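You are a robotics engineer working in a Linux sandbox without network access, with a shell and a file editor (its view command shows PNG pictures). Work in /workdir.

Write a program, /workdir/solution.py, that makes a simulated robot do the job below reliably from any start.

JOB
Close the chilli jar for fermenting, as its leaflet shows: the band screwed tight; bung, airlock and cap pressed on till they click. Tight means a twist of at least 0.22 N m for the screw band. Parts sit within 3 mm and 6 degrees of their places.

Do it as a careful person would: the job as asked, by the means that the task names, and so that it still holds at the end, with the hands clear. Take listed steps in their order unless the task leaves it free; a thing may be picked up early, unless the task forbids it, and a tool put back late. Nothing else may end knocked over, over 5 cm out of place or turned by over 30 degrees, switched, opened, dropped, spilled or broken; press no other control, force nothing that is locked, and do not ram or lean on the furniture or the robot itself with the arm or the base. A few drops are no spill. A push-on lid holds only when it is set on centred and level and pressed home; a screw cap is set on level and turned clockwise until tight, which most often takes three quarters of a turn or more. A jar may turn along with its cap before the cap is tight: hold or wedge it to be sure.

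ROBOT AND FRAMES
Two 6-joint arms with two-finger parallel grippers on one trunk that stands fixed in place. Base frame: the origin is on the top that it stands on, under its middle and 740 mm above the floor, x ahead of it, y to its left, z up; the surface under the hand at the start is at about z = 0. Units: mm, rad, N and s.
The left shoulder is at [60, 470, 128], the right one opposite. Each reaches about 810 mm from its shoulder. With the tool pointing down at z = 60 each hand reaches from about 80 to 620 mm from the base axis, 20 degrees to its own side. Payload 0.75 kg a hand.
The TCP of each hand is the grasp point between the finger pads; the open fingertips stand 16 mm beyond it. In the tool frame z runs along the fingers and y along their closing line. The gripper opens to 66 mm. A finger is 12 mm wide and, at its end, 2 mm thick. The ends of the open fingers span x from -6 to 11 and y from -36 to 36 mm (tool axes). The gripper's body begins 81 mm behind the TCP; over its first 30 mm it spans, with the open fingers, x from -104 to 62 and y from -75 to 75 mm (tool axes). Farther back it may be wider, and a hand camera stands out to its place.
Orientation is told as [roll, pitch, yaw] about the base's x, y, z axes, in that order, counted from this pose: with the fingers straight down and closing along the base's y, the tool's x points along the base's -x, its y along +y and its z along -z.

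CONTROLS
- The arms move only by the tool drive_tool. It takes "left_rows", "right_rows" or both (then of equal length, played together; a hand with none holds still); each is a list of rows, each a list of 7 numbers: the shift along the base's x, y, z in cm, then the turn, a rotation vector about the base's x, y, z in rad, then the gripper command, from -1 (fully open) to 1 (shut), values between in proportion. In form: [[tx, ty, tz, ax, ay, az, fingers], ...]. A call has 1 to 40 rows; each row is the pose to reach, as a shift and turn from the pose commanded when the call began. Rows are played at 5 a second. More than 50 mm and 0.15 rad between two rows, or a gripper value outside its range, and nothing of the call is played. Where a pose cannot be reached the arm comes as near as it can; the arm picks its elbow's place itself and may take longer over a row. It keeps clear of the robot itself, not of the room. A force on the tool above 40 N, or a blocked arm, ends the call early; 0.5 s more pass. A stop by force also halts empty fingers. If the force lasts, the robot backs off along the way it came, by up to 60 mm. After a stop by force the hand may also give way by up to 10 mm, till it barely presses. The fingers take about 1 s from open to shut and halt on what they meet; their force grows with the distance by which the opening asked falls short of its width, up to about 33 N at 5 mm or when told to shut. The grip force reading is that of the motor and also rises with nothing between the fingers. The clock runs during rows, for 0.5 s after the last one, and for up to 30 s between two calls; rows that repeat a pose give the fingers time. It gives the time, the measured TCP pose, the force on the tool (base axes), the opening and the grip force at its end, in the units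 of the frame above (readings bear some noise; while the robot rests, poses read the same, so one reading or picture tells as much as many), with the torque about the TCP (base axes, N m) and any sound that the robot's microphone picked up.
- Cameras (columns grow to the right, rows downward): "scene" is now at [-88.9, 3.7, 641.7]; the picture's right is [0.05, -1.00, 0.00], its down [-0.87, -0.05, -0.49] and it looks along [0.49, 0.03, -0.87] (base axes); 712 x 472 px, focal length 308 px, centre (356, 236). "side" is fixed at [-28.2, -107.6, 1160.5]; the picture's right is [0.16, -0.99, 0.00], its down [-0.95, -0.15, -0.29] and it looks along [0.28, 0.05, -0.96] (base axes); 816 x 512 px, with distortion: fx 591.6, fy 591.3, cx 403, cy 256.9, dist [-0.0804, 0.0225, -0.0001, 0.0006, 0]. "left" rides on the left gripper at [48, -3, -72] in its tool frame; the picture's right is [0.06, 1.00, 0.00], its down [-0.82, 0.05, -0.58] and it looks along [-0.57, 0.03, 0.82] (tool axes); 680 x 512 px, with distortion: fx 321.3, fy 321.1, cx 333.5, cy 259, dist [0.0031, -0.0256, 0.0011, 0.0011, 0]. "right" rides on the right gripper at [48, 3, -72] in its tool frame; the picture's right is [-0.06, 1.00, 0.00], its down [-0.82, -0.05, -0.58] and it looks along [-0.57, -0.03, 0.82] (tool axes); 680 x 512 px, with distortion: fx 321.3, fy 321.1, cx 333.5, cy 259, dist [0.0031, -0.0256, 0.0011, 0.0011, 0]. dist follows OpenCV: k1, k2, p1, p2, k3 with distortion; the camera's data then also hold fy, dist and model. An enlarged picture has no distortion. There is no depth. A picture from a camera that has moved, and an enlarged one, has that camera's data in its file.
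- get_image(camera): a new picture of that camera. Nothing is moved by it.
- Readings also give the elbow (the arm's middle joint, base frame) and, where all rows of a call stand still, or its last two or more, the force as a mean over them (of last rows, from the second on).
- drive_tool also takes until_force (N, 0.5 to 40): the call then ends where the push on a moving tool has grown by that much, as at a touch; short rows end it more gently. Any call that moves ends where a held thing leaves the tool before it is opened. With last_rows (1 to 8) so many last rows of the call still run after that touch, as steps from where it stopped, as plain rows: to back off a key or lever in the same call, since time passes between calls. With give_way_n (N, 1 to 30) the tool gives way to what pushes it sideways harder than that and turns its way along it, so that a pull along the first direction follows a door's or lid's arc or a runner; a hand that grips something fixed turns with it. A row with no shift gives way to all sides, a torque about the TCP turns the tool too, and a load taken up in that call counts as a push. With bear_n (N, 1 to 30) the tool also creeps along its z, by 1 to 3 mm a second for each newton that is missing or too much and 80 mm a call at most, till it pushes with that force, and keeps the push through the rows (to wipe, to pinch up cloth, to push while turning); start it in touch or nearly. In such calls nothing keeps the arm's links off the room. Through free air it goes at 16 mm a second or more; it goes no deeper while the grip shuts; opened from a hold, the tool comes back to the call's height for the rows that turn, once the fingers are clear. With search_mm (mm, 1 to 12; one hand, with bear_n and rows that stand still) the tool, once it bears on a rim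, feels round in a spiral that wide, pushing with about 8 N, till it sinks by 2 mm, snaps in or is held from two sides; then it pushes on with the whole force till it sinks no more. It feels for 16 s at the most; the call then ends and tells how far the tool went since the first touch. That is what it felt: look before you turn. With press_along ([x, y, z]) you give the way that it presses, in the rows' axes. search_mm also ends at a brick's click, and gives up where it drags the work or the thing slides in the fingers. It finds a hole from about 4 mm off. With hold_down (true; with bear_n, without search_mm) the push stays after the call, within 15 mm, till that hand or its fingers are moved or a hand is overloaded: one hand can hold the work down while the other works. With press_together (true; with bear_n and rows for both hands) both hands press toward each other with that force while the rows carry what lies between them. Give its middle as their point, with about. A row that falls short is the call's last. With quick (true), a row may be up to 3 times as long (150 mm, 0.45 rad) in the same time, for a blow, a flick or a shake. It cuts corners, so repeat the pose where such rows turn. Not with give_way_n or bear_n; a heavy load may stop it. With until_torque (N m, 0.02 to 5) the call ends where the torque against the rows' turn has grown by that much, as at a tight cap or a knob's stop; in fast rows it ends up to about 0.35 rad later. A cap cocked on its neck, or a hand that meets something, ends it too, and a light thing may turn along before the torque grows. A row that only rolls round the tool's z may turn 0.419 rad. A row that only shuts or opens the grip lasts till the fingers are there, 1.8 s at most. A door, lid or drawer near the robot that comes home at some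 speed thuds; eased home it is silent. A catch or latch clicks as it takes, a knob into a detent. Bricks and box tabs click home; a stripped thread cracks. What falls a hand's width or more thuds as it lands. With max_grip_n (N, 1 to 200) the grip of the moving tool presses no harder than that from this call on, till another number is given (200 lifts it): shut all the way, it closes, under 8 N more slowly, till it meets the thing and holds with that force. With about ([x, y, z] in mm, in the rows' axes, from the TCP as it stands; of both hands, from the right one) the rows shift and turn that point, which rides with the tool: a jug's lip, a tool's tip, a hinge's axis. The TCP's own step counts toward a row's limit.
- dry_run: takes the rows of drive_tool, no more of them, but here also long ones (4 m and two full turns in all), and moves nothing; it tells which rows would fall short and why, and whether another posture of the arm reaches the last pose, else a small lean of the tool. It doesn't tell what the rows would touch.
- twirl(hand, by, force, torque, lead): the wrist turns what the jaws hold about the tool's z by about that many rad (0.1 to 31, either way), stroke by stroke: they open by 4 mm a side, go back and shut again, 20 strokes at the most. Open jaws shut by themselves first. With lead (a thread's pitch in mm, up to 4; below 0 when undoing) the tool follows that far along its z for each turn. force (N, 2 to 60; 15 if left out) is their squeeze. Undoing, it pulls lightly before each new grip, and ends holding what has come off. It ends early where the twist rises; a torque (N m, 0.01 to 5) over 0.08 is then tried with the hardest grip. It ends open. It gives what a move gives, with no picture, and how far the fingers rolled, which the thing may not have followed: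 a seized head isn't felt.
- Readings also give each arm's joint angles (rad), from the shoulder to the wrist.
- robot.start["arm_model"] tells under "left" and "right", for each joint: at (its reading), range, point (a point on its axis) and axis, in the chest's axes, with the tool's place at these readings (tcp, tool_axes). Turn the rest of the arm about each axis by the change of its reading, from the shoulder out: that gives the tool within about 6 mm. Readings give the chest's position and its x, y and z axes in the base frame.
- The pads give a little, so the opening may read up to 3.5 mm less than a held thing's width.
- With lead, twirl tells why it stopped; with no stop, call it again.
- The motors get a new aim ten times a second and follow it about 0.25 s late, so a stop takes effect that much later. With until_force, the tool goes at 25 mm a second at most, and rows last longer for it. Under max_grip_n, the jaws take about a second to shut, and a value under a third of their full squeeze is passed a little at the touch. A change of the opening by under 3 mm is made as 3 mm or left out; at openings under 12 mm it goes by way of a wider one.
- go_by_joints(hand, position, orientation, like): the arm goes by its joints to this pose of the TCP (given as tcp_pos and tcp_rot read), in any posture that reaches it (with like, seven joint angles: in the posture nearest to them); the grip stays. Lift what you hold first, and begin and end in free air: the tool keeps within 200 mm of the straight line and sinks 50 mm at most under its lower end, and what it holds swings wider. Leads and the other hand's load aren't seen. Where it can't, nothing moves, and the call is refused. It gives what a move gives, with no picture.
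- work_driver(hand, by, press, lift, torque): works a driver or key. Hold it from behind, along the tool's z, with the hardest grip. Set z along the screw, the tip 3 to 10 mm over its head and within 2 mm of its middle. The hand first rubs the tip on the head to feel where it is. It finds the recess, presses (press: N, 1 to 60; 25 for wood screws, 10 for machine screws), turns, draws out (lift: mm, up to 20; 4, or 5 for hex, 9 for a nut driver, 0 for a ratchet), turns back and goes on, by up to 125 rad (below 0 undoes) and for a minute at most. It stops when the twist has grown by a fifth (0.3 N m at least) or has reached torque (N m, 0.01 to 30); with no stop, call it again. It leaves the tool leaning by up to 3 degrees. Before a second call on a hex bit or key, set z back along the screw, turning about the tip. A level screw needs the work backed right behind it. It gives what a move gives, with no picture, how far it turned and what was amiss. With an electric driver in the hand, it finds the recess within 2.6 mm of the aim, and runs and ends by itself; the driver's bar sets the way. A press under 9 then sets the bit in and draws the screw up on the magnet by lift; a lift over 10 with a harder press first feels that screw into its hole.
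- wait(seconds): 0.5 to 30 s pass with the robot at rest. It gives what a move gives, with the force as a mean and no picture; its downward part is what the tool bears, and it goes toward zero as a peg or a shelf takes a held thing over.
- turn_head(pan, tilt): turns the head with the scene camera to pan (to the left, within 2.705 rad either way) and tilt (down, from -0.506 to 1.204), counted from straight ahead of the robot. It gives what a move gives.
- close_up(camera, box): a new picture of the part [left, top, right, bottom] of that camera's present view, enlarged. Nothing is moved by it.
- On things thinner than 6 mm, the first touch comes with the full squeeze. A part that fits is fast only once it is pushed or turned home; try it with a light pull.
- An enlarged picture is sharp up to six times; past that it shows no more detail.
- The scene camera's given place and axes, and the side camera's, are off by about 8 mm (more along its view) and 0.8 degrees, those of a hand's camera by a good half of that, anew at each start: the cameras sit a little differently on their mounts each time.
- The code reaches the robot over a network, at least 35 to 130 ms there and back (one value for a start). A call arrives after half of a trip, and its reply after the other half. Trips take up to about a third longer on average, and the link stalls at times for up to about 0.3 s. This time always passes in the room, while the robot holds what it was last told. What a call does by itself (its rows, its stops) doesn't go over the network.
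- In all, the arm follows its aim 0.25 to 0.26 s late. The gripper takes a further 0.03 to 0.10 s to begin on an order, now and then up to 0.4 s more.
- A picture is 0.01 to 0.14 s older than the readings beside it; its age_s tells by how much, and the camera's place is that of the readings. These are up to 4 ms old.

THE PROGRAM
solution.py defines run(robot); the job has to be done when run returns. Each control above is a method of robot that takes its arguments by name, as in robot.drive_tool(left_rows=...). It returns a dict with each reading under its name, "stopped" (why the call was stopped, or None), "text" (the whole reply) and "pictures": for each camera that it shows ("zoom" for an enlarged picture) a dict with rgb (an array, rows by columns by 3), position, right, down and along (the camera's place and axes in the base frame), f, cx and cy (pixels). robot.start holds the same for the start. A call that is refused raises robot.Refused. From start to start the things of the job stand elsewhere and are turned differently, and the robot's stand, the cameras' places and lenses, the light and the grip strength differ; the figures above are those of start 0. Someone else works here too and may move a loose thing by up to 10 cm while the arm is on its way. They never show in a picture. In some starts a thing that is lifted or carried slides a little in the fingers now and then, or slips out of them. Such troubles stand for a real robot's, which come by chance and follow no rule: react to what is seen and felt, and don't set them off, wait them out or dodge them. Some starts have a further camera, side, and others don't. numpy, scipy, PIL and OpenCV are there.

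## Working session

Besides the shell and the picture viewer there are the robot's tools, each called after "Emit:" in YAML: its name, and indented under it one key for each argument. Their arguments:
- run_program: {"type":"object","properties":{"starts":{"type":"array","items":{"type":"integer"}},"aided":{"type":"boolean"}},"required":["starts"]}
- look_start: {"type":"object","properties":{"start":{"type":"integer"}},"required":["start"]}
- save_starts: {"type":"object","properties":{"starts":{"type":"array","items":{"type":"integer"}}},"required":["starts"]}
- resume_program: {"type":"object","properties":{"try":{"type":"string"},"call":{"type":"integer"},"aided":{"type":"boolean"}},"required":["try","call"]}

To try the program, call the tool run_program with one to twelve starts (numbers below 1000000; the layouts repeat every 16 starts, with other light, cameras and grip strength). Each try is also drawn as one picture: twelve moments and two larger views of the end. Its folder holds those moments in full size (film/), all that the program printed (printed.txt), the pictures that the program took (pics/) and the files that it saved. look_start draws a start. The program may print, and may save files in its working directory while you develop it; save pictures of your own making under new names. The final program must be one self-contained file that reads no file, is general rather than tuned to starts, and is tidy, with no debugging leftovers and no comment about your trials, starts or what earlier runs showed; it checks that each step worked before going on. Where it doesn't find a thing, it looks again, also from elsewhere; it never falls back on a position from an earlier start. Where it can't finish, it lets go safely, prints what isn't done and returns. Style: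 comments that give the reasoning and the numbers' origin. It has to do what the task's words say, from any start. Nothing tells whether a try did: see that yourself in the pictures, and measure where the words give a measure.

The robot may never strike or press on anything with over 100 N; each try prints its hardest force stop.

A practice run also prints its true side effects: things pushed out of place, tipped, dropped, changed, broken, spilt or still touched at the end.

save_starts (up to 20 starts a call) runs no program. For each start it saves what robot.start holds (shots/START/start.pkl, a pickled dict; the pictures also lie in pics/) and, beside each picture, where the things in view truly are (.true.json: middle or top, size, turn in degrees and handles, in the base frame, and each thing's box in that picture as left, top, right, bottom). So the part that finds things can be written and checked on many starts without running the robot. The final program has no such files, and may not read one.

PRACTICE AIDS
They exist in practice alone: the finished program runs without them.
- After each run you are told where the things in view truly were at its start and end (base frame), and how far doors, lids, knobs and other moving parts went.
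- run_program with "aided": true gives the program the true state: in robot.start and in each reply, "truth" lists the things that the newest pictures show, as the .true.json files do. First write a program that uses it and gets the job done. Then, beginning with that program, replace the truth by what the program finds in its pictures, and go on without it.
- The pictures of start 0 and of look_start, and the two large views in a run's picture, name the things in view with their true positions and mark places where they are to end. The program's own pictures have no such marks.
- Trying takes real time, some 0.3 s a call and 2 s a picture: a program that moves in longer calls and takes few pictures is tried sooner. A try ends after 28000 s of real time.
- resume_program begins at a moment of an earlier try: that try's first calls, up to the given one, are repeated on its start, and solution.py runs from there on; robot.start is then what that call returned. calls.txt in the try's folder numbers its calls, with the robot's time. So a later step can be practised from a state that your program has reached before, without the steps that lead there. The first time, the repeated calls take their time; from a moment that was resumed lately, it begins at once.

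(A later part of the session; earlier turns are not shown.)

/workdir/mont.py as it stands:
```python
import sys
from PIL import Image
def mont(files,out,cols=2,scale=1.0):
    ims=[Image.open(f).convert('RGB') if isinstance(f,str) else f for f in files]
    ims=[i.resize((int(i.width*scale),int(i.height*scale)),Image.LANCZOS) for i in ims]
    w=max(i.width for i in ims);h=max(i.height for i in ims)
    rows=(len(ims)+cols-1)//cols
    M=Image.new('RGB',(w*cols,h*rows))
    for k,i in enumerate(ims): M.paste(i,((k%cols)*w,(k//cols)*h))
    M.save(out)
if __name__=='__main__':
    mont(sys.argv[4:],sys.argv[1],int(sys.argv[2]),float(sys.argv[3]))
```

View /workdir/tmp/a.png

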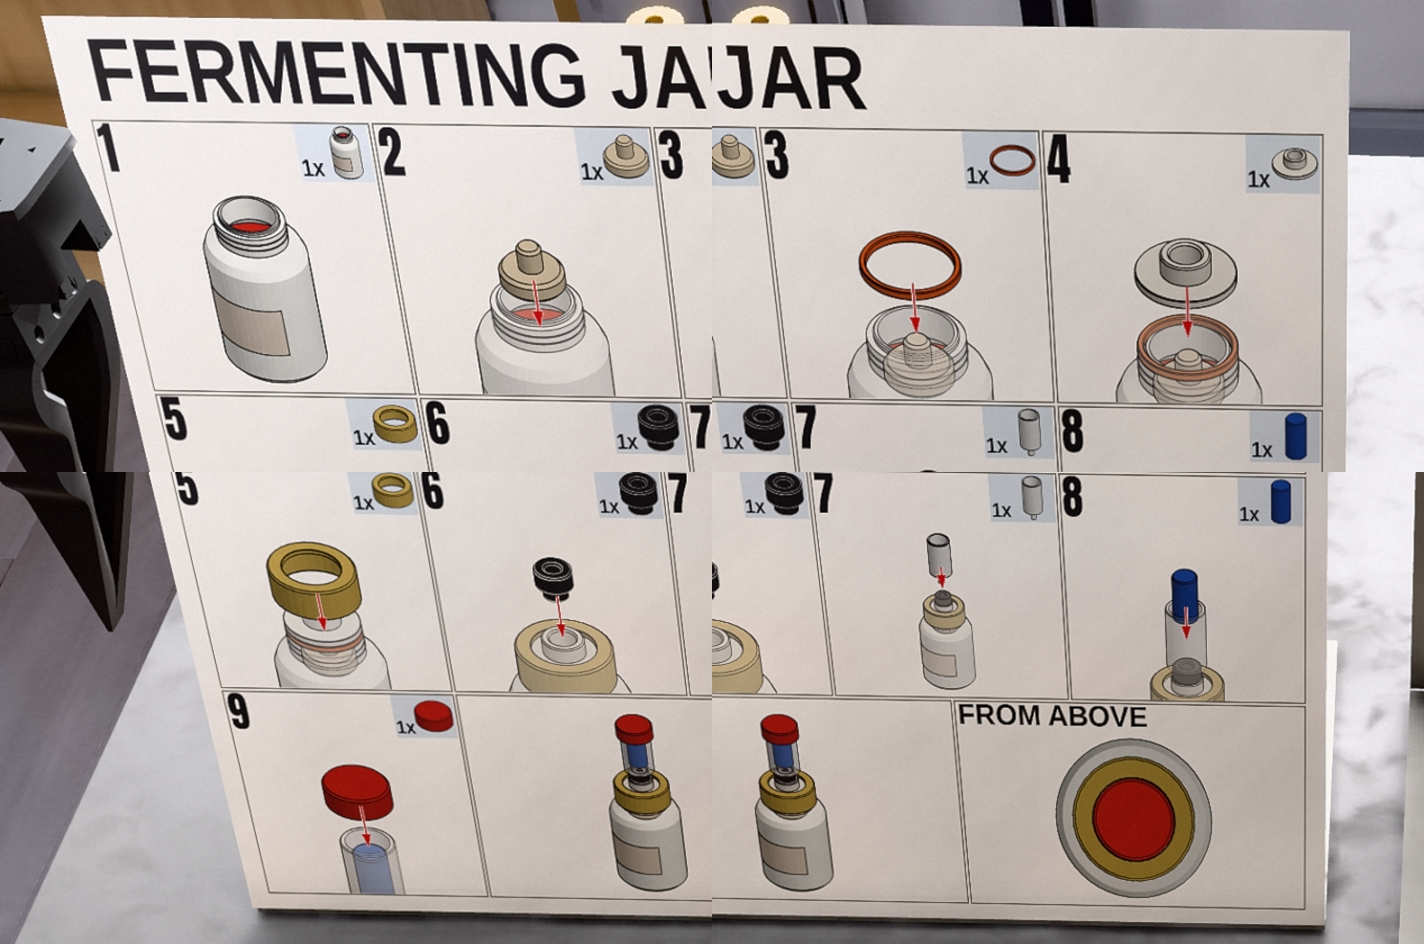

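View /workdir/tmp/b.png

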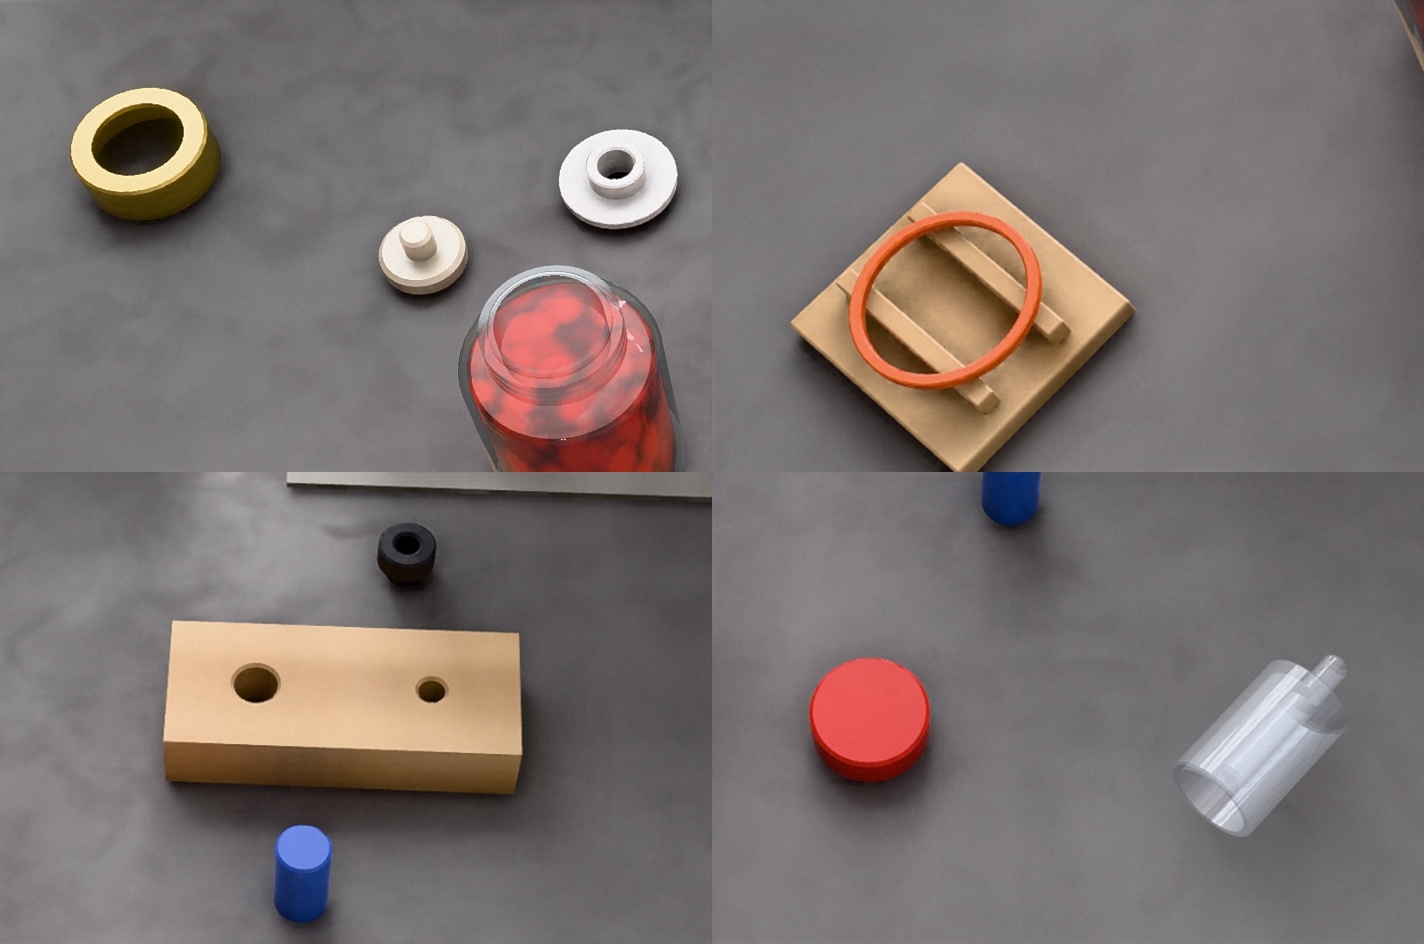

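```bash
cd /workdir; python3 mont.py tmp/a.png 2 1 shots/{1,2,3,4,5,6}/pics/000_scene.png; python3 mont.py tmp/b.png 2 1 shots/{7,8,9,10,11,12}/pics/000_scene.png; python3 - <<'E'
import json,pickle
names=['chilli jar','stoneware weight','rubber seal','lid insert','screw band','rubber bung','airlock','airlock float','airlock cap','fermenting jar leaflet']
for s in range(16):
    T={}
    for c in ['scene','side','left','right']:
        try:
            for t in json.load(open(f'shots/{s}/pics/000_{c}.true.json'))['things']:
                T.setdefault(t['name'],t)
        except FileNotFoundError: print('no',c)
    d=pickle.load(open(f'shots/{s}/start.pkl','rb'))
    print('START',s,d['left_tcp_pos'],d['right_tcp_pos'],d['head pan, tilt'],d['pictures']['scene']['position'],d['pictures']['scene']['f'],d['chest position'])
    for n in names:
        t=T.get(n)
        print('   ',n,t and (t['centre'],t['size'],t['yaw'],t['tilt']))
    print('   others',[n for n in T if n not in names])
E
```

```text
START 0 [428.5, 418.1, 246.8] [300.2, -471.0, 323.8] [0.052, 1.058] [-88.9   3.7 641.7] 307.7 [-0.1, 0.0, 128.0]
    chilli jar ([244.0, 145.0, 53.0], [76.0, 76.0, 106.0], 110.0, 0)
    stoneware weight ([338.0, 231.0, 11.0], [37.0, 37.0, 22.0], -140.0, 0)
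    rubber seal ([140.0, 297.0, 18.0], [52.0, 52.0, 4.0], 55.0, 0)
    lid insert ([382.0, 151.0, 9.0], [52.0, 52.0, 17.0], -54.0, 0)
    screw band ([383.0, 362.0, 10.0], [60.0, 60.0, 20.0], -52.0, 0)
    rubber bung ([447.0, -39.0, 9.0], [23.0, 23.0, 18.0], 165.0, 0)
    airlock ([201.0, -90.0, 16.0], [32.0, 32.0, 66.0], -40.0, 90)
    airlock float ([292.0, -2.0, 18.0], [20.0, 20.0, 36.0], -159.0, 0)
    airlock cap ([203.0, 41.0, 7.0], [39.0, 39.0, 13.0], -119.0, 0)
    fermenting jar leaflet ([614.0, 255.0, 133.0], [420.0, 193.0, 265.0], -89.0, 0)
   others ['oak stave', 'top hoop']
START 1 [281.8, 359.0, 277.7] [300.5, -470.2, 324.2] [0.435, 1.133] [-100.8   27.5  636.5] 336.5 [-0.0, 0.1, 128.0]
    chilli jar ([191.0, 40.0, 53.0], [76.0, 76.0, 106.0], 118.0, 0)
    stoneware weight ([412.0, 370.0, 11.0], [37.0, 37.0, 22.0], -41.0, 0)
    rubber seal ([282.0, 394.0, 18.0], [52.0, 52.0, 4.0], 78.0, 0)
    lid insert ([314.0, 305.0, 9.0], [52.0, 52.0, 17.0], -84.0, 0)
    screw band ([302.0, 211.0, 10.0], [60.0, 60.0, 20.0], -152.0, 0)
    rubber bung ([261.0, 273.0, 9.0], [23.0, 23.0, 18.0], -40.0, 180)
    airlock ([450.0, -103.0, 16.0], [32.0, 32.0, 66.0], -16.0, 90)
    airlock float ([217.0, 194.0, 18.0], [20.0, 20.0, 36.0], -146.0, 0)
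    airlock cap ([104.0, -121.0, 7.0], [39.0, 39.0, 13.0], 39.0, 0)
    fermenting jar leaflet None
   others ['seal rest', 'oak stave', 'top hoop']
START 2 [315.8, 275.2, 300.6] [286.1, -28.9, 244.6] [0.22, 0.935] [-82.3  17.3 650.9] 366.3 [-0.1, -0.0, 128.0]
    chilli jar ([246.0, 176.0, 53.0], [76.0, 76.0, 106.0], -141.0, 0)
    stoneware weight ([362.0, 274.0, 11.0], [37.0, 37.0, 22.0], 36.0, 0)
    rubber seal ([210.0, 343.0, 18.0], [52.0, 52.0, 4.0], 98.0, 0)
    lid insert ([455.0, 103.0, 9.0], [52.0, 52.0, 17.0], 126.0, 0)
    screw band ([339.0, 375.0, 10.0], [60.0, 60.0, 20.0], -92.0, 0)
    rubber bung ([219.0, -53.0, 9.0], [23.0, 23.0, 18.0], -27.0, 0)
    airlock ([201.0, 244.0, 16.0], [32.0, 32.0, 66.0], 12.0, 90)
    airlock float ([269.0, 91.0, 18.0], [20.0, 20.0, 36.0], 94.0, 0)
    airlock cap ([283.0, -137.0, 7.0], [39.0, 39.0, 13.0], -107.0, 0)
    fermenting jar leaflet ([609.0, 279.0, 133.0], [420.0, 193.0, 265.0], -88.0, 0)
   others ['airlock holder', 'seal rest', 'oak stave', 'coffee tower leaflet', 'wing nut']
START 3 [305.9, 423.2, 319.8] [300.3, -469.8, 324.0] [0.173, 0.981] [-84.5  13.2 647.4] 336.0 [-0.1, 0.0, 127.9]
    chilli jar ([139.0, 13.0, 53.0], [76.0, 76.0, 106.0], -37.0, 0)
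    stoneware weight ([346.0, 130.0, 11.0], [37.0, 37.0, 22.0], 85.0, 0)
    rubber seal ([263.0, 368.0, 18.0], [52.0, 52.0, 4.0], 75.0, 0)
    lid insert ([80.0, 149.0, 9.0], [52.0, 52.0, 17.0], 92.0, 0)
    screw band ([327.0, 228.0, 10.0], [60.0, 60.0, 20.0], -92.0, 0)
    rubber bung ([284.0, 205.0, 9.0], [23.0, 23.0, 18.0], 38.0, 0)
    airlock ([203.0, -61.0, 16.0], [32.0, 32.0, 66.0], 124.0, 90)
    airlock float ([215.0, 270.0, 18.0], [20.0, 20.0, 36.0], -121.0, 0)
    airlock cap ([461.0, 216.0, 7.0], [39.0, 39.0, 13.0], -3.0, 0)
    fermenting jar leaflet None
   others ['oak stave', 'top hoop', 'seal rest']
START 4 [319.1, 466.9, 285.0] [300.4, -469.9, 324.3] [0.099, 1.154] [-96.7   6.3 635.4] 357.2 [-0.0, -0.2, 128.1]
    chilli jar ([148.0, 17.0, 53.0], [76.0, 76.0, 106.0], -108.0, 0)
    stoneware weight ([295.0, 137.0, 11.0], [37.0, 37.0, 22.0], 50.0, 0)
    rubber seal ([176.0, 263.0, 18.0], [52.0, 52.0, 4.0], 58.0, 0)
    lid insert ([405.0, 222.0, 9.0], [52.0, 52.0, 17.0], 106.0, 0)
    screw band ([330.0, 337.0, 10.0], [60.0, 60.0, 20.0], -142.0, 0)
    rubber bung ([176.0, 95.0, 9.0], [23.0, 23.0, 18.0], -81.0, 0)
    airlock ([275.0, -110.0, 16.0], [32.0, 32.0, 66.0], 75.0, 90)
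    airlock float ([278.0, 201.0, 18.0], [20.0, 20.0, 36.0], -147.0, 0)
    airlock cap ([242.0, 30.0, 7.0], [39.0, 39.0, 13.0], -127.0, 0)
    fermenting jar leaflet None
   others ['oak stave', 'top hoop']
START 5 [378.8, 460.4, 274.8] [300.5, -470.1, 324.3] [0.147, 1.201] [-100.9    8.7  632.4] 311.1 [-0.1, -0.0, 128.0]
    chilli jar ([35.0, 105.0, 53.0], [76.0, 76.0, 106.0], -85.0, 0)
    stoneware weight ([353.0, 254.0, 11.0], [37.0, 37.0, 22.0], -81.0, 0)
    rubber seal ([122.0, 291.0, 18.0], [52.0, 52.0, 4.0], 92.0, 0)
    lid insert ([293.0, 39.0, 9.0], [52.0, 52.0, 17.0], -108.0, 0)
    screw band ([427.0, 379.0, 10.0], [60.0, 60.0, 20.0], 59.0, 0)
    rubber bung ([196.0, -124.0, 9.0], [23.0, 23.0, 18.0], -57.0, 0)
    airlock ([433.0, 212.0, 16.0], [32.0, 32.0, 66.0], -173.0, 90)
    airlock float ([205.0, 23.0, 18.0], [20.0, 20.0, 36.0], -81.0, 0)
    airlock cap ([217.0, 88.0, 7.0], [39.0, 39.0, 13.0], 91.0, 0)
    fermenting jar leaflet None
   others ['oak stave', 'top hoop']
START 6 [353.5, 420.5, 284.2] [300.2, -470.8, 323.9] [0.447, 1.201] [-106.1   25.8  632.4] 284.2 [0.1, -0.1, 128.0]
    chilli jar ([230.0, 118.0, 53.0], [76.0, 76.0, 106.0], -175.0, 0)
    stoneware weight ([139.0, 200.0, 11.0], [37.0, 37.0, 22.0], -132.0, 0)
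    rubber seal ([312.0, 313.0, 18.0], [52.0, 52.0, 4.0], 126.0, 0)
    lid insert ([269.0, 421.0, 9.0], [52.0, 52.0, 17.0], -154.0, 0)
    screw band ([127.0, 309.0, 10.0], [60.0, 60.0, 20.0], -40.0, 0)
    rubber bung ([232.0, -9.0, 9.0], [23.0, 23.0, 18.0], 37.0, 0)
    airlock ([235.0, -63.0, 16.0], [32.0, 32.0, 66.0], 51.0, 90)
    airlock float ([360.0, 144.0, 18.0], [20.0, 20.0, 36.0], -84.0, 0)
    airlock cap ([101.0, 74.0, 7.0], [39.0, 39.0, 13.0], -65.0, 0)
    fermenting jar leaflet ([559.0, 313.0, 133.0], [420.0, 193.0, 265.0], -98.0, 0)
   others ['seal rest', 'oak stave', 'top hoop']
START 7 [306.7, 285.7, 322.8] [285.0, -36.2, 245.3] [0.55, 1.094] [-101.7   35.6  639.2] 290.3 [0.0, 0.1, 127.8]
    chilli jar ([239.0, -95.0, 53.0], [76.0, 76.0, 106.0], -125.0, 0)
    stoneware weight ([393.0, 186.0, 11.0], [37.0, 37.0, 22.0], -52.0, 0)
    rubber seal ([271.0, 403.0, 18.0], [52.0, 52.0, 4.0], 99.0, 0)
    lid insert ([391.0, 363.0, 9.0], [52.0, 52.0, 17.0], -146.0, 0)
    screw band ([258.0, 71.0, 10.0], [60.0, 60.0, 20.0], -124.0, 0)
    rubber bung ([263.0, 155.0, 9.0], [23.0, 23.0, 18.0], -128.0, 0)
    airlock ([166.0, 107.0, 16.0], [32.0, 32.0, 66.0], 173.0, 90)
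    airlock float ([335.0, 154.0, 18.0], [20.0, 20.0, 36.0], -134.0, 0)
    airlock cap ([138.0, -10.0, 7.0], [39.0, 39.0, 13.0], 57.0, 0)
    fermenting jar leaflet ([644.0, 286.0, 133.0], [420.0, 193.0, 265.0], -85.0, 0)
   others ['airlock holder', 'seal rest', 'oak stave', 'coffee tower leaflet', 'wing nut']
START 8 [318.2, 154.3, 273.5] [340.7, -88.5, 245.9] [0.044, 1.122] [-94.    2.9 637.3] 351.8 [-0.0, -0.1, 127.9]
    chilli jar ([121.0, -122.0, 53.0], [76.0, 76.0, 106.0], 23.0, 0)
    stoneware weight ([175.0, 152.0, 11.0], [37.0, 37.0, 22.0], 164.0, 0)
    rubber seal ([178.0, 231.0, 18.0], [52.0, 52.0, 4.0], 89.0, 0)
    lid insert ([93.0, 104.0, 9.0], [52.0, 52.0, 17.0], -159.0, 0)
    screw band ([341.0, 257.0, 10.0], [60.0, 60.0, 20.0], 54.0, 0)
    rubber bung ([285.0, 24.0, 9.0], [23.0, 23.0, 18.0], -23.0, 0)
    airlock ([336.0, 142.0, 16.0], [32.0, 32.0, 66.0], -113.0, 90)
    airlock float ([289.0, -26.0, 18.0], [20.0, 20.0, 36.0], 122.0, 0)
    airlock cap ([246.0, 114.0, 7.0], [39.0, 39.0, 13.0], 151.0, 0)
    fermenting jar leaflet None
   others ['airlock holder', 'seal rest', 'coffee tower leaflet', 'oak stave', 'wing nut']
START 9 [345.3, 235.4, 247.2] [285.2, -37.5, 267.1] [-0.033, 1.105] [-92.5  -2.2 638.5] 299.8 [0.1, -0.0, 127.9]
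    chilli jar ([298.0, 150.0, 53.0], [76.0, 76.0, 106.0], -77.0, 0)
    stoneware weight ([214.0, 81.0, 11.0], [37.0, 37.0, 22.0], -171.0, 0)
    rubber seal ([336.0, 375.0, 18.0], [52.0, 52.0, 4.0], 71.0, 0)
    lid insert ([181.0, 213.0, 9.0], [52.0, 52.0, 17.0], 26.0, 0)
    screw band ([413.0, 235.0, 10.0], [60.0, 60.0, 20.0], 99.0, 0)
    rubber bung ([407.0, -128.0, 9.0], [23.0, 23.0, 18.0], -158.0, 0)
    airlock ([299.0, 262.0, 16.0], [32.0, 32.0, 66.0], 55.0, 90)
    airlock float ([218.0, -13.0, 18.0], [20.0, 20.0, 36.0], 24.0, 0)
    airlock cap ([176.0, -87.0, 7.0], [39.0, 39.0, 13.0], 173.0, 0)
    fermenting jar leaflet ([636.0, 280.0, 133.0], [420.0, 193.0, 265.0], -76.0, 0)
   others ['airlock holder', 'seal rest', 'oak stave', 'coffee tower leaflet', 'wing nut']
START 10 [292.1, 300.2, 295.6] [287.1, -13.9, 245.4] [0.143, 1.161] [-97.7   8.9 634.8] 281.7 [0.2, -0.0, 128.0]
    chilli jar ([350.0, 147.0, 53.0], [76.0, 76.0, 106.0], 70.0, 0)
    stoneware weight ([265.0, 463.0, 11.0], [37.0, 37.0, 22.0], 72.0, 0)
    rubber seal ([209.0, 383.0, 18.0], [52.0, 52.0, 4.0], 87.0, 0)
    lid insert ([376.0, 298.0, 9.0], [52.0, 52.0, 17.0], -54.0, 0)
    screw band ([467.0, 322.0, 10.0], [60.0, 60.0, 20.0], -156.0, 0)
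    rubber bung ([443.0, 58.0, 9.0], [23.0, 23.0, 18.0], 140.0, 0)
    airlock ([267.0, 187.0, 16.0], [32.0, 32.0, 66.0], -169.0, 90)
    airlock float ([185.0, -26.0, 18.0], [20.0, 20.0, 36.0], 42.0, 0)
    airlock cap ([246.0, 26.0, 7.0], [39.0, 39.0, 13.0], 0.0, 0)
    fermenting jar leaflet ([646.0, 301.0, 133.0], [420.0, 193.0, 265.0], -88.0, 0)
   others ['airlock holder', 'seal rest', 'coffee tower leaflet', 'oak stave', 'wing nut']
START 11 [374.5, 402.2, 247.4] [300.2, -469.7, 324.0] [0.07, 1.077] [-90.6   4.9 640.4] 321.6 [0.0, -0.1, 127.9]
    chilli jar ([218.0, 196.0, 53.0], [76.0, 76.0, 106.0], -33.0, 0)
    stoneware weight ([409.0, 369.0, 11.0], [37.0, 37.0, 22.0], 179.0, 0)
    rubber seal ([240.0, 331.0, 18.0], [52.0, 52.0, 4.0], 86.0, 0)
    lid insert ([269.0, -47.0, 9.0], [52.0, 52.0, 17.0], -100.0, 0)
    screw band ([433.0, 104.0, 10.0], [60.0, 60.0, 20.0], -169.0, 0)
    rubber bung ([458.0, 37.0, 9.0], [23.0, 23.0, 18.0], -158.0, 0)
    airlock ([194.0, -101.0, 16.0], [32.0, 32.0, 66.0], 117.0, 90)
    airlock float ([326.0, 196.0, 18.0], [20.0, 20.0, 36.0], 116.0, 0)
    airlock cap ([331.0, -235.0, 7.0], [39.0, 39.0, 13.0], -63.0, 0)
    fermenting jar leaflet None
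   others ['seal rest', 'oak stave']
START 12 [322.9, 437.1, 248.0] [300.4, -470.3, 323.9] [0.106, 0.958] [-82.2   8.2 649.1] 268.3 [-0.0, -0.1, 128.3]
    chilli jar ([197.0, 215.0, 53.0], [76.0, 76.0, 106.0], -112.0, 0)
    stoneware weight ([415.0, 395.0, 11.0], [37.0, 37.0, 22.0], 55.0, 0)
    rubber seal ([202.0, 383.0, 18.0], [52.0, 52.0, 4.0], 80.0, 0)
    lid insert ([311.0, 129.0, 9.0], [52.0, 52.0, 17.0], -51.0, 0)
    screw band ([305.0, 413.0, 10.0], [60.0, 60.0, 20.0], 116.0, 0)
    rubber bung ([437.0, 241.0, 9.0], [23.0, 23.0, 18.0], -78.0, 0)
    airlock ([182.0, 80.0, 16.0], [32.0, 32.0, 66.0], -144.0, 90)
    airlock float ([420.0, 85.0, 18.0], [20.0, 20.0, 36.0], 27.0, 0)
    airlock cap ([229.0, -147.0, 7.0], [39.0, 39.0, 13.0], 158.0, 0)
    fermenting jar leaflet None
   others ['seal rest', 'oak stave', 'top hoop']
START 13 [324.5, 456.6, 311.4] [300.3, -470.7, 324.3] [0.154, 1.201] [-100.9    9.1  632.4] 363.6 [-0.1, -0.1, 128.0]
    chilli jar ([71.0, 123.0, 53.0], [76.0, 76.0, 106.0], -108.0, 0)
    stoneware weight ([358.0, 136.0, 11.0], [37.0, 37.0, 22.0], 137.0, 0)
    rubber seal ([261.0, 343.0, 18.0], [52.0, 52.0, 4.0], 106.0, 0)
    lid insert ([341.0, 240.0, 9.0], [52.0, 52.0, 17.0], -24.0, 0)
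    screw band ([140.0, 230.0, 10.0], [60.0, 60.0, 20.0], -100.0, 0)
    rubber bung ([250.0, 209.0, 9.0], [23.0, 23.0, 18.0], 41.0, 0)
    airlock ([196.0, 110.0, 16.0], [32.0, 32.0, 66.0], 111.0, 90)
    airlock float ([228.0, -112.0, 18.0], [20.0, 20.0, 36.0], -99.0, 0)
    airlock cap ([275.0, 11.0, 7.0], [39.0, 39.0, 13.0], -51.0, 0)
    fermenting jar leaflet None
   others ['oak stave', 'top hoop']
START 14 [332.3, 362.5, 326.2] [300.2, -470.5, 324.5] [0.225, 1.093] [-93.3  15.3 639.2] 307.7 [-0.1, 0.2, 128.0]
    chilli jar ([177.0, 111.0, 53.0], [76.0, 76.0, 106.0], 52.0, 0)
    stoneware weight ([249.0, 228.0, 11.0], [37.0, 37.0, 22.0], 142.0, 0)
    rubber seal ([339.0, 400.0, 18.0], [52.0, 52.0, 4.0], 80.0, 0)
    lid insert ([280.0, 62.0, 9.0], [52.0, 52.0, 17.0], -156.0, 0)
    screw band ([336.0, 212.0, 10.0], [60.0, 60.0, 20.0], 120.0, 0)
    rubber bung ([374.0, 241.0, 9.0], [23.0, 23.0, 18.0], -87.0, 0)
    airlock ([452.0, 278.0, 16.0], [32.0, 32.0, 66.0], 131.0, 90)
    airlock float ([122.0, 25.0, 18.0], [20.0, 20.0, 36.0], 111.0, 0)
    airlock cap ([182.0, -176.0, 7.0], [39.0, 39.0, 13.0], -148.0, 0)
    fermenting jar leaflet None
   others ['oak stave', 'top hoop', 'seal rest']
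START 15 [312.8, 278.2, 309.2] [300.3, -470.1, 324.2] [0.447, 0.93] [-87.7  34.7 651.5] 349.8 [0.0, -0.0, 128.0]
    chilli jar ([216.0, 168.0, 53.0], [76.0, 76.0, 106.0], 100.0, 0)
    stoneware weight ([243.0, -101.0, 11.0], [37.0, 37.0, 22.0], 16.0, 0)
    rubber seal ([123.0, 306.0, 18.0], [52.0, 52.0, 4.0], 99.0, 0)
    lid insert ([391.0, 140.0, 9.0], [52.0, 52.0, 17.0], 98.0, 0)
    screw band ([332.0, 398.0, 10.0], [60.0, 60.0, 20.0], -26.0, 0)
    rubber bung ([345.0, -148.0, 22.0], [23.0, 23.0, 18.0], -9.0, 0)
    airlock ([457.0, -52.0, 16.0], [32.0, 32.0, 66.0], -65.0, 90)
    airlock float ([142.0, 149.0, 18.0], [20.0, 20.0, 36.0], 111.0, 0)
    airlock cap ([339.0, -163.0, 7.0], [39.0, 39.0, 13.0], -47.0, 0)
    fermenting jar leaflet None
   others ['oak stave', 'top hoop']
```

View /workdir/tmp/a.png

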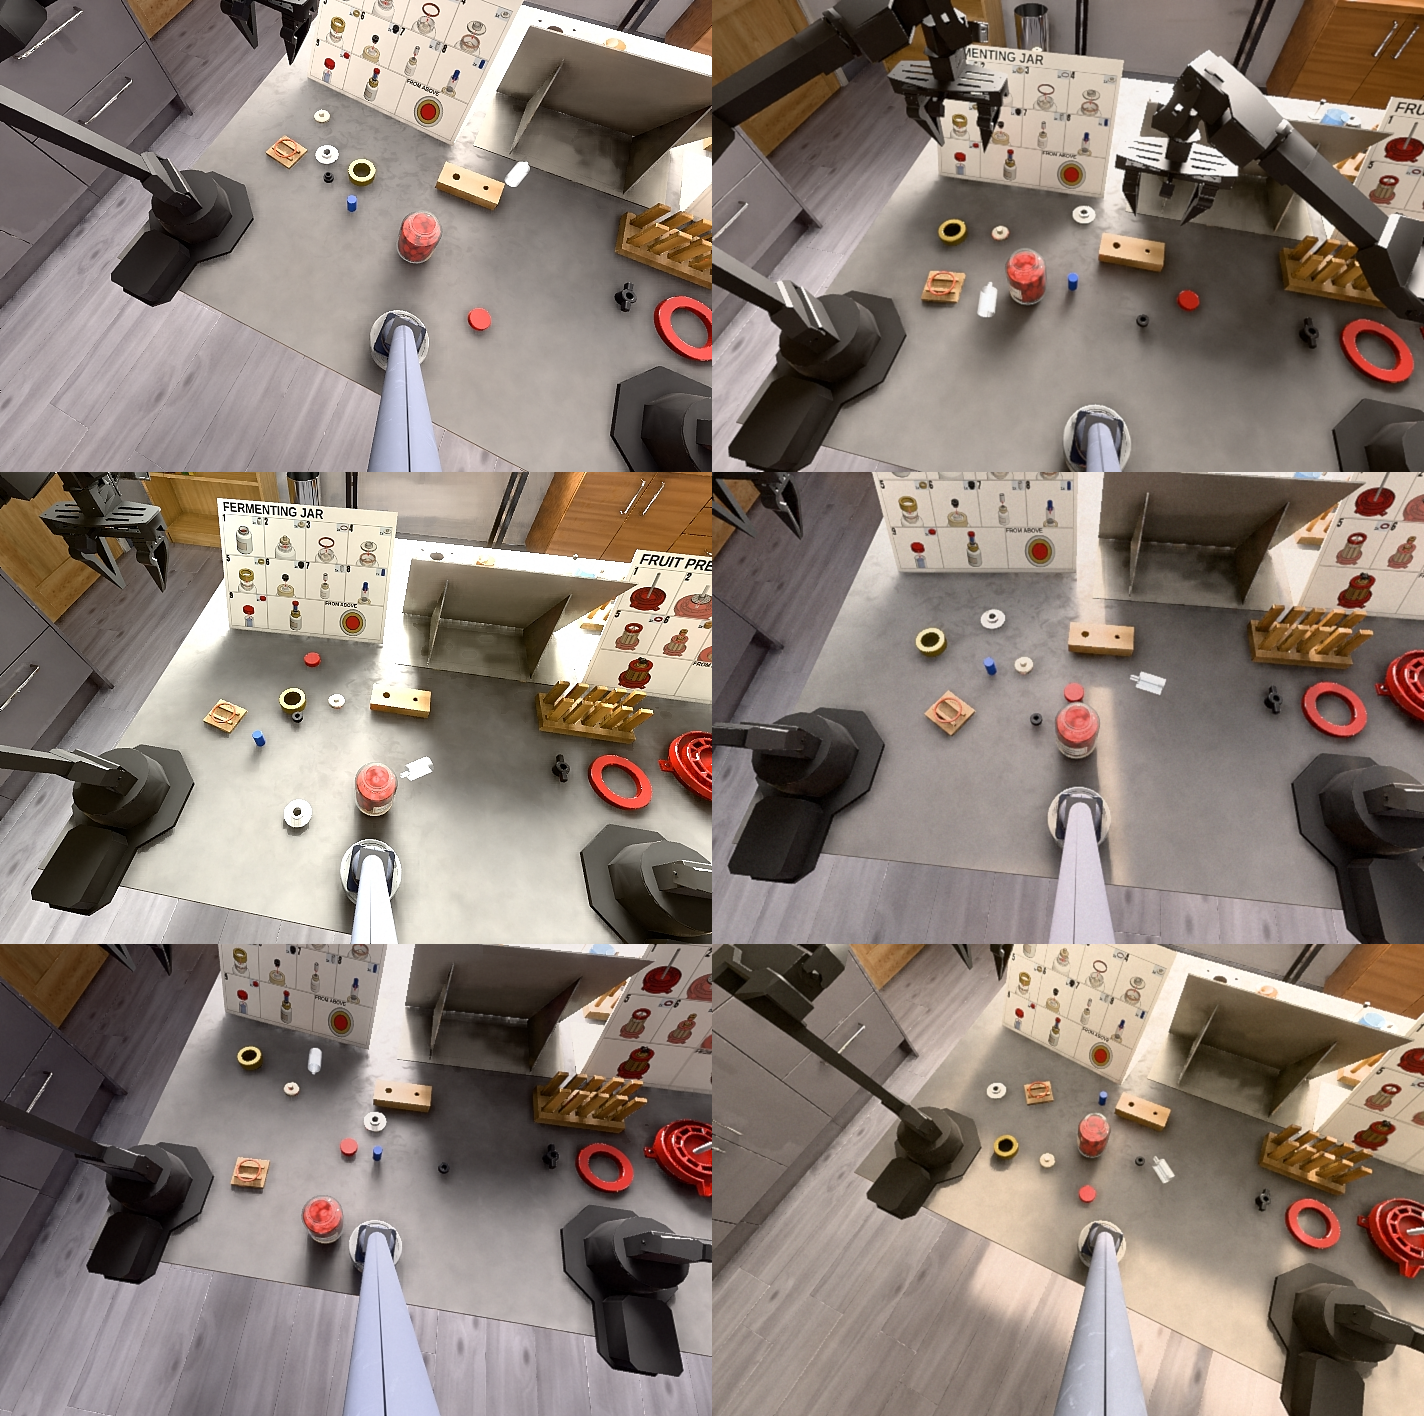

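View /workdir/tmp/b.png

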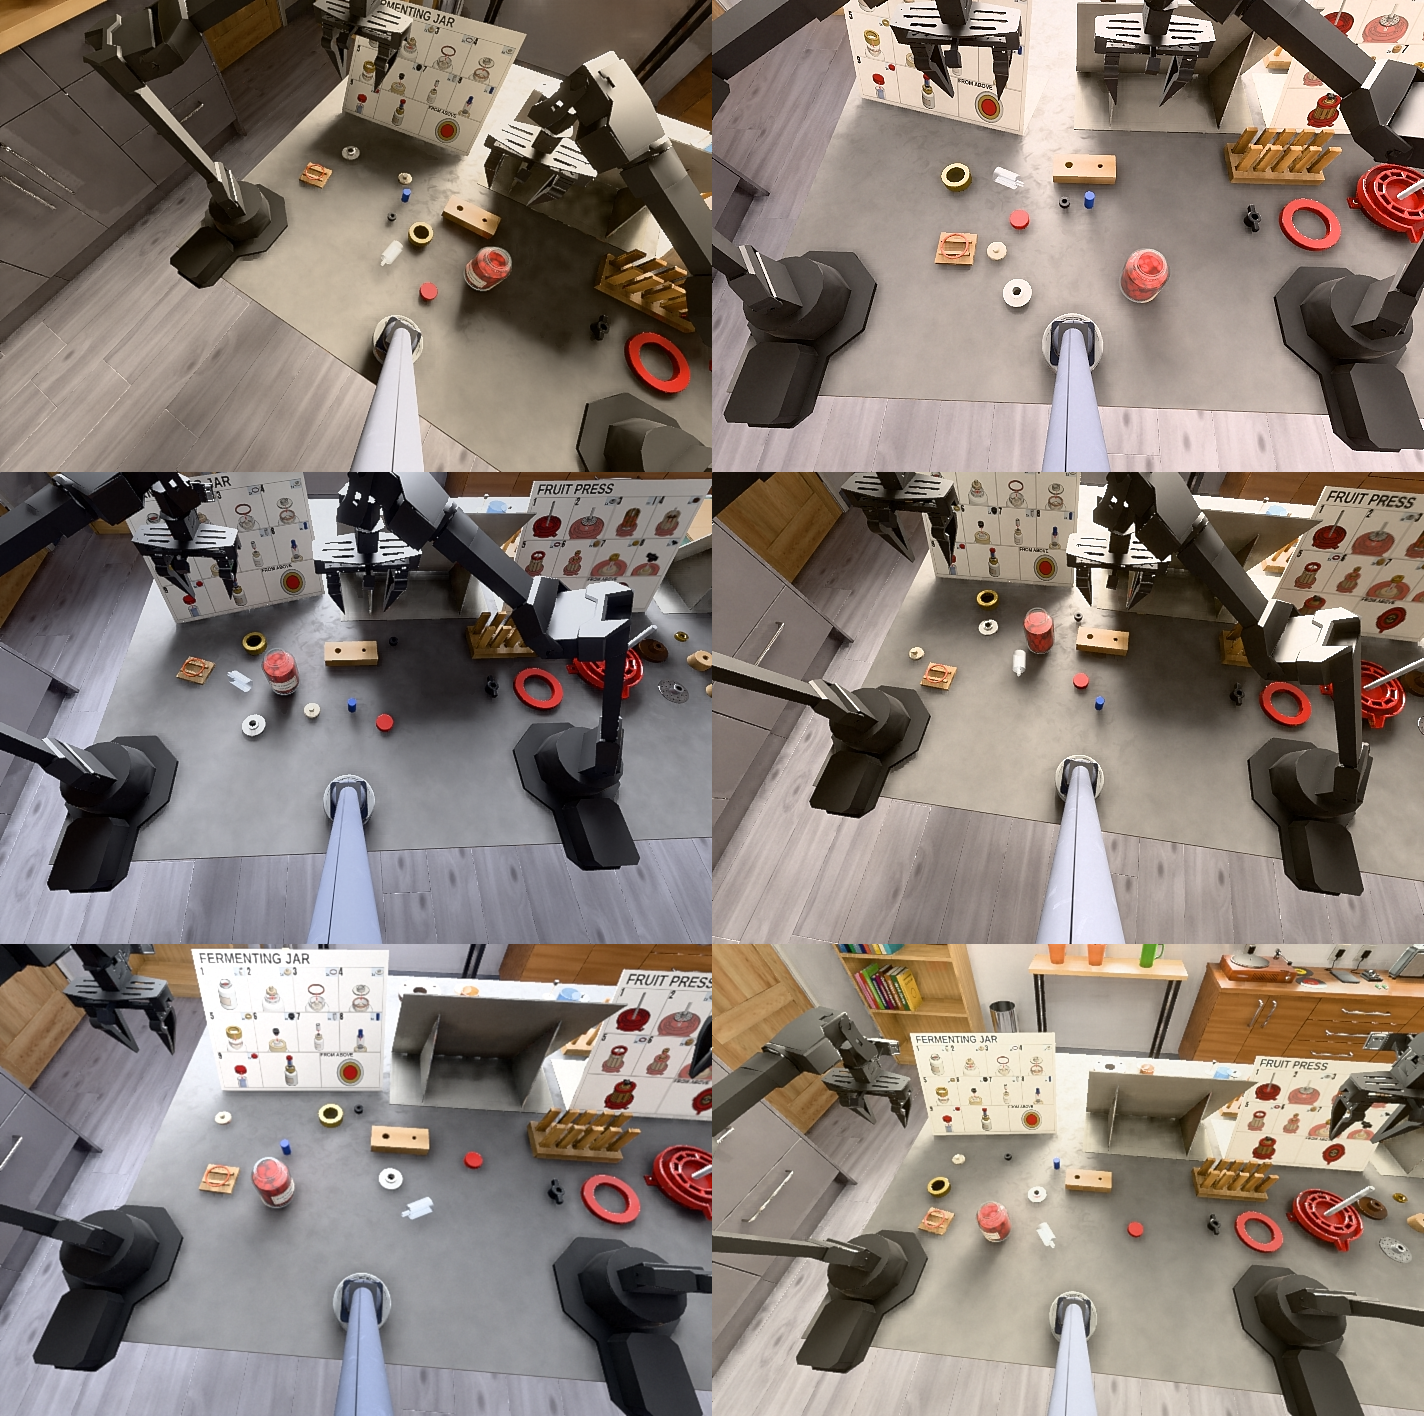

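```bash
cd /workdir; cat > solution.py <<'E'
import numpy as np, time, os, pickle
from scipy.spatial.transform import Rotation as Rot
def run(robot):
    print(os.getcwd(), os.cpu_count())
    t=time.time()
    r=robot.drive_tool(left_rows=[[-2,-2,0,0,0,0,-1],[-4,-4,0,0,0,0,-1]])
    print(time.time()-t, r.keys()); print(r['text']); print(r['pictures'].keys())
    t=time.time()
    r=robot.get_image(camera='left')
    print(time.time()-t, r.keys()); print(r['text'])
    t=time.time()
    r=robot.go_by_joints(hand='left',position=[330,280,150],orientation=[0,0,0])
    print(time.time()-t, r.keys()); print(r['text'])
    r=robot.get_image(camera='left')
    r=robot.get_image(camera='scene')
    r=robot.dry_run(left_rows=[[0,-10,0,0,0,0,-1],[0,-20,0,0,0,0,-1],[0,-30,0,0,0,0,-1],[0,-40,0,0,0,0,-1],[0,-50,0,0,0,0,-1],[0,-60,0,0,0,0,-1]])
    print(r.keys()); print(r['text'])
    r=robot.wait(seconds=1); print(r['text'])
    r=robot.turn_head(pan=0.6,tilt=0.8); print(r['text'],r['pictures'].keys())
    r=robot.drive_tool(left_rows=[[0,0,0,0,0,0,1]]); print(r['text'])
    r=robot.get_image(camera='left')
    r=robot.drive_tool(left_rows=[[0,0,0,0,0,0,0]]); print(r['text'])
    r=robot.get_image(camera='left')
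    r=robot.drive_tool(left_rows=[[0,0,-k,0,0,0,0] for k in range(1,18)],until_force=5); print(r['text'])
    r=robot.get_image(camera='left')
    r=robot.get_image(camera='scene')
    r=robot.drive_tool(left_rows=[[0,0,0,0,0,0,0]]); print(r['text'])
    r=robot.drive_tool(left_rows=[[0,0,4,0,0,0,0]]); print(r['text'])
E
```

```text
(no output)
```

Emit:
run_program:
  starts: [0]

```text
start 0: the program ran to its end; ended at 16 s after 17 calls; force stops 0; side effects: none; picture: runs/003_start0/film.png
truly, at the start (base frame, mm): chilli jar middle [244.0, 145.0, 53.0], turned 110.0 degrees; stoneware weight middle [338.0, 231.0, 11.0], turned -140.0 degrees; rubber seal middle [140.0, 297.0, 18.0], turned 55.0 degrees; lid insert middle [382.0, 151.0, 9.0], turned -54.0 degrees; airlock float middle [292.0, -2.0, 18.0], turned -159.0 degrees; screw band middle [383.0, 362.0, 10.0], turned -52.0 degrees; rubber bung middle [447.0, -39.0, 9.0], turned 165.0 degrees; airlock middle [201.0, -90.0, 16.0], turned -40.0 degrees; airlock cap middle [203.0, 41.0, 7.0], turned -119.0 degrees; oak stave middle [377.0, -425.0, 49.0], turned 180.0 degrees; fermenting jar leaflet middle [614.0, 255.0, 133.0], turned -89.0 degrees; oak stave middle [377.0, -387.0, 49.0], turned 180.0 degrees; oak stave middle [423.0, -425.0, 49.0], turned 180.0 degrees; oak stave middle [377.0, -349.0, 49.0], turned 180.0 degrees; oak stave middle [423.0, -387.0, 49.0], turned 180.0 degrees; top hoop middle [255.0, -470.0, 7.0], turned 90.0 degrees
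truly, at the end (base frame, mm): chilli jar middle [244.0, 145.0, 53.0], turned 110.0 degrees; stoneware weight middle [338.0, 231.0, 11.0], turned -140.0 degrees; rubber seal middle [140.0, 297.0, 18.0], turned 55.0 degrees; lid insert middle [382.0, 151.0, 9.0], turned -54.0 degrees; airlock float middle [292.0, -2.0, 18.0], turned -159.0 degrees; screw band middle [383.0, 362.0, 10.0], turned -52.0 degrees; rubber bung middle [447.0, -39.0, 9.0], turned 165.0 degrees; airlock middle [201.0, -90.0, 16.0], turned -40.0 degrees; airlock cap middle [203.0, 41.0, 7.0], turned -119.0 degrees; seal rest middle [140.0, 297.0, 8.0], turned 55.0 degrees; fermenting jar leaflet middle [614.0, 255.0, 133.0], turned -89.0 degrees; oak stave middle [377.0, -425.0, 49.0], turned 180.0 degrees; oak stave middle [377.0, -387.0, 49.0], turned 180.0 degrees; oak stave middle [423.0, -425.0, 49.0], turned 180.0 degrees; airlock holder middle [370.0, -15.0, 13.0], turned -90.0 degrees; oak stave middle [377.0, -349.0, 49.0], turned 180.0 degrees
rist_force: [-0.1, 0.4, 3.1]
left_torque: [-0.16, -0.03, -0.03]
left_grip_width: 32.6
left_grasp_force: 0.1
left_joint angles: [0.609, 0.161, 0.0, 2.136, 0.0, 0.852, 0.609]
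left_elbow: [146.9, 409.0, 415.1]
right_tcp_pos: [300.2, -471.1, 323.7]
right_tcp_rot: [0.002, 0.017, 0.0]
right_wrist_force: [-0.1, 0.8, 0.3]
right_torque: [0.0, 0.09, -0.03]
right_grip_width: 65.9
right_grasp_force: 0.1
right_joint angles: [-0.005, -0.332, 0.0, 1.59, 0.002, 1.902, -0.005]
right_elbow: [18.0, -469.7, 431.2]
left joints allow a turn about the tool's z of: [3.665, -2.443]
chest position: [-0.1, 0.0, 128.0]
chest axes: [[1.0, 0.0, 0.0001], [0.0, 1.0, 0.0001], [-0.0001, -0.0001, 1.0]]
head pan, tilt: [0.6, 0.799]
stopped in row 15 (left hand): the force on the tool changed by as much as was asked; the commanded pose now lies on the row's line, as far along as the tool got
time: 15.4
left_tcp_pos: [330.3, 281.4, 16.1]
left_tcp_rot: [0.004, 0.005, 0.0]
left_wrist_force: [-0.3, 0.0, 2.1]
left_mean force: [0.92, 0.35, 2.39]
left_torque: [-0.09, -0.02, -0.04]
left_grip_width: 32.6
left_grasp_force: 0.0
left_joint angles: [0.609, 0.161, 0.0, 2.136, 0.0, 0.852, 0.609]
left_elbow: [146.9, 409.0, 415.1]
right_tcp_pos: [300.2, -471.1, 323.7]
right_tcp_rot: [0.002, 0.017, 0.0]
right_wrist_force: [0.5, -0.3, -0.2]
right_mean force: [0.27, 0.43, 0.25]
right_torque: [-0.05, 0.04, -0.05]
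right_grip_width: 65.9
right_grasp_force: 0.0
right_joint angles: [-0.005, -0.332, 0.0, 1.59, 0.002, 1.902, -0.005]
right_elbow: [18.0, -469.7, 431.2]
left joints allow a turn about the tool's z of: [3.665, -2.443]
chest position: [-0.1, 0.0, 128.0]
chest axes: [[1.0, 0.0, 0.0], [0.0, 1.0, 0.0], [0.0, 0.0, 1.0]]
head pan, tilt: [0.6, 0.799]
time: 16.2
left_tcp_pos: [326.9, 284.1, 48.7]
left_tcp_rot: [0.014, 0.019, 0.0]
left_wrist_force: [-1.8, 0.2, -4.1]
left_torque: [-0.04, -0.02, 0.08]
left_grip_width: 33.0
left_grasp_force: 0.0
left_joint angles: [0.609, 0.087, 0.0, 2.101, 0.0, 0.977, 0.609]
left_elbow: [130.0, 421.0, 422.1]
right_tcp_pos: [300.2, -471.1, 323.7]
right_tcp_rot: [0.002, 0.017, 0.0]
right_wrist_force: [0.2, -0.1, 0.7]
right_torque: [-0.01, 0.03, 0.0]
right_grip_width: 65.9
right_grasp_force: 0.1
right_joint angles: [-0.005, -0.332, 0.0, 1.59, 0.002, 1.902, -0.005]
right_elbow: [18.0, -469.7, 431.2]
left joints allow a turn about the tool's z of: [3.665, -2.443]
chest position: [-0.1, 0.0, 128.0]
chest axes: [[1.0, 0.0, 0.0], [0.0, 1.0, 0.0], [0.0, 0.0, 1.0]]
head pan, tilt: [0.6, 0.799]
```

```bash
cd /workdir; grep -v -e '^right_' -e '^chest' -e '^head' -e elbow runs/003_start0/printed.txt | cut -c1-700 | head -120; cat runs/003_start0/calls.txt; ls runs/003_start0/pics | grep png
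```

```text
/workdir/runs/003_start0 2
time: 1.0
left_tcp_pos: [391.9, 378.2, 246.4]
left_tcp_rot: [0.002, 0.026, -0.001]
left_wrist_force: [8.6, -1.6, 3.6]
left_torque: [0.09, 0.06, -0.09]
left_grip_width: 65.9
left_grasp_force: 0.1
left_joint angles: [0.267, -0.031, 0.0, 1.548, 0.005, 1.653, 0.265]
left joints allow a turn about the tool's z of: [3.316, -2.793]
dict_keys([])
1.8584144115447998 dict_keys(['stopped', 'text', 'taken', 'pictures'])
taken
time: 2.2
left_tcp_pos: [331.0, 281.1, 143.5]
left_tcp_rot: [0.01, 0.021, -0.002]
left_wrist_force: [7.4, -4.7, 1.5]
left_torque: [-0.03, 0.05, -0.09]
left_grip_width: 65.9
left_grasp_force: 0.0
left_joint angles: [0.607, -0.038, 0.0, 1.904, 0.003, 1.302, 0.602]
dict_keys(['stopped', 'text', 'left hand would fall short', 'pictures'])
left hand would fall short: row 4, 5, 6 (row 4: the arm is stretched; short by 95.0 mm and 0.0 rad; no clear posture reaches the last pose from here)
time: 4.0
left_tcp_pos: [330.8, 281.3, 143.2]
left_tcp_rot: [0.01, 0.019, -0.002]
left_wrist_force: [6.9, -4.6, 0.8]
left_mean force: [7.33, -4.19, 0.94]
left_torque: [0.0, 0.14, -0.04]
left_grip_width: 65.9
left_grasp_force: 0.0
left_joint angles: [0.607, -0.04, 0.0, 1.906, 0.003, 1.299, 0.604]
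time: 5.4
left_tcp_pos: [330.6, 281.5, 142.7]
left_tcp_rot: [0.01, 0.019, -0.002]
left_wrist_force: [7.6, -4.0, 1.5]
left_torque: [0.01, 0.14, -0.06]
left_grip_width: 65.9
left_grasp_force: 0.1
left_joint angles: [0.607, -0.04, 0.0, 1.908, 0.002, 1.297, 0.604]
time: 7.0
left_tcp_pos: [330.3, 281.7, 142.7]
left_tcp_rot: [0.012, 0.021, 0.0]
left_wrist_force: [4.8, -1.7, 0.3]
left_mean force: [5.22, -2.67, 0.37]
left_torque: [-0.13, -0.07, -0.1]
left_grip_width: 0.0
left_grasp_force: 25.1
left_joint angles: [0.607, -0.04, 0.0, 1.908, 0.002, 1.299, 0.606]
left joints allow a turn about the tool's z of: [3.665, -2.443]
time: 8.2
left_tcp_pos: [330.1, 281.8, 142.7]
left_tcp_rot: [0.012, 0.021, 0.002]
left_wrist_force: [2.5, -0.6, -1.2]
left_mean force: [2.98, -0.64, -0.33]
left_torque: [-0.11, -0.02, -0.07]
left_grip_width: 33.0
left_grasp_force: 0.0
left_joint angles: [0.607, -0.04, 0.0, 1.909, 0.002, 1.299, 0.607]
left joints allow a turn about the tool's z of: [3.665, -2.443]
time: 14.6
left_tcp_pos: [330.3, 281.3, 16.1]
left_tcp_rot: [0.004, 0.005, 0.0]
left_wrist_force: [-0.1, 0.4, 3.1]
left_torque: [-0.16, -0.03, -0.03]
left_grip_width: 32.6
left_grasp_force: 0.1
left_joint angles: [0.609, 0.161, 0.0, 2.136, 0.0, 0.852, 0.609]
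left joints allow a turn about the tool's z of: [3.665, -2.443]
stopped in row 15 (left hand): the force on the tool changed by as much as was asked; the commanded pose now lies on the row's line, as far along as the tool got
time: 15.4
left_tcp_pos: [330.3, 281.4, 16.1]
left_tcp_rot: [0.004, 0.005, 0.0]
left_wrist_force: [-0.3, 0.0, 2.1]
left_mean force: [0.92, 0.35, 2.39]
left_torque: [-0.09, -0.02, -0.04]
left_grip_width: 32.6
left_grasp_force: 0.0
left_joint angles: [0.609, 0.161, 0.0, 2.136, 0.0, 0.852, 0.609]
left joints allow a turn about the tool's z of: [3.665, -2.443]
time: 16.2
left_tcp_pos: [326.9, 284.1, 48.7]
left_tcp_rot: [0.014, 0.019, 0.0]
left_wrist_force: [-1.8, 0.2, -4.1]
left_torque: [-0.04, -0.02, 0.08]
left_grip_width: 33.0
left_grasp_force: 0.0
left_joint angles: [0.609, 0.087, 0.0, 2.101, 0.0, 0.977, 0.609]
left joints allow a turn about the tool's z of: [3.665, -2.443]
1 1.0 s drive_tool
2 1.0 s get_image
3 2.2 s go_by_joints
4 2.3 s get_image
5 2.3 s get_image
6 2.4 s dry_run
7 4.0 s wait
8 5.4 s turn_head
9 7.0 s drive_tool
10 7.0 s get_image
11 8.2 s drive_tool
12 8.3 s get_image
13 14.6 s drive_tool
14 14.6 s get_image
15 14.7 s get_image
16 15.4 s drive_tool
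17 16.2 s drive_tool
000_left.png
000_right.png
000_scene.png
000_side.png
002_left.png
004_left.png
005_scene.png
010_left.png
013_left.png
016_left.png
017_scene.png
```

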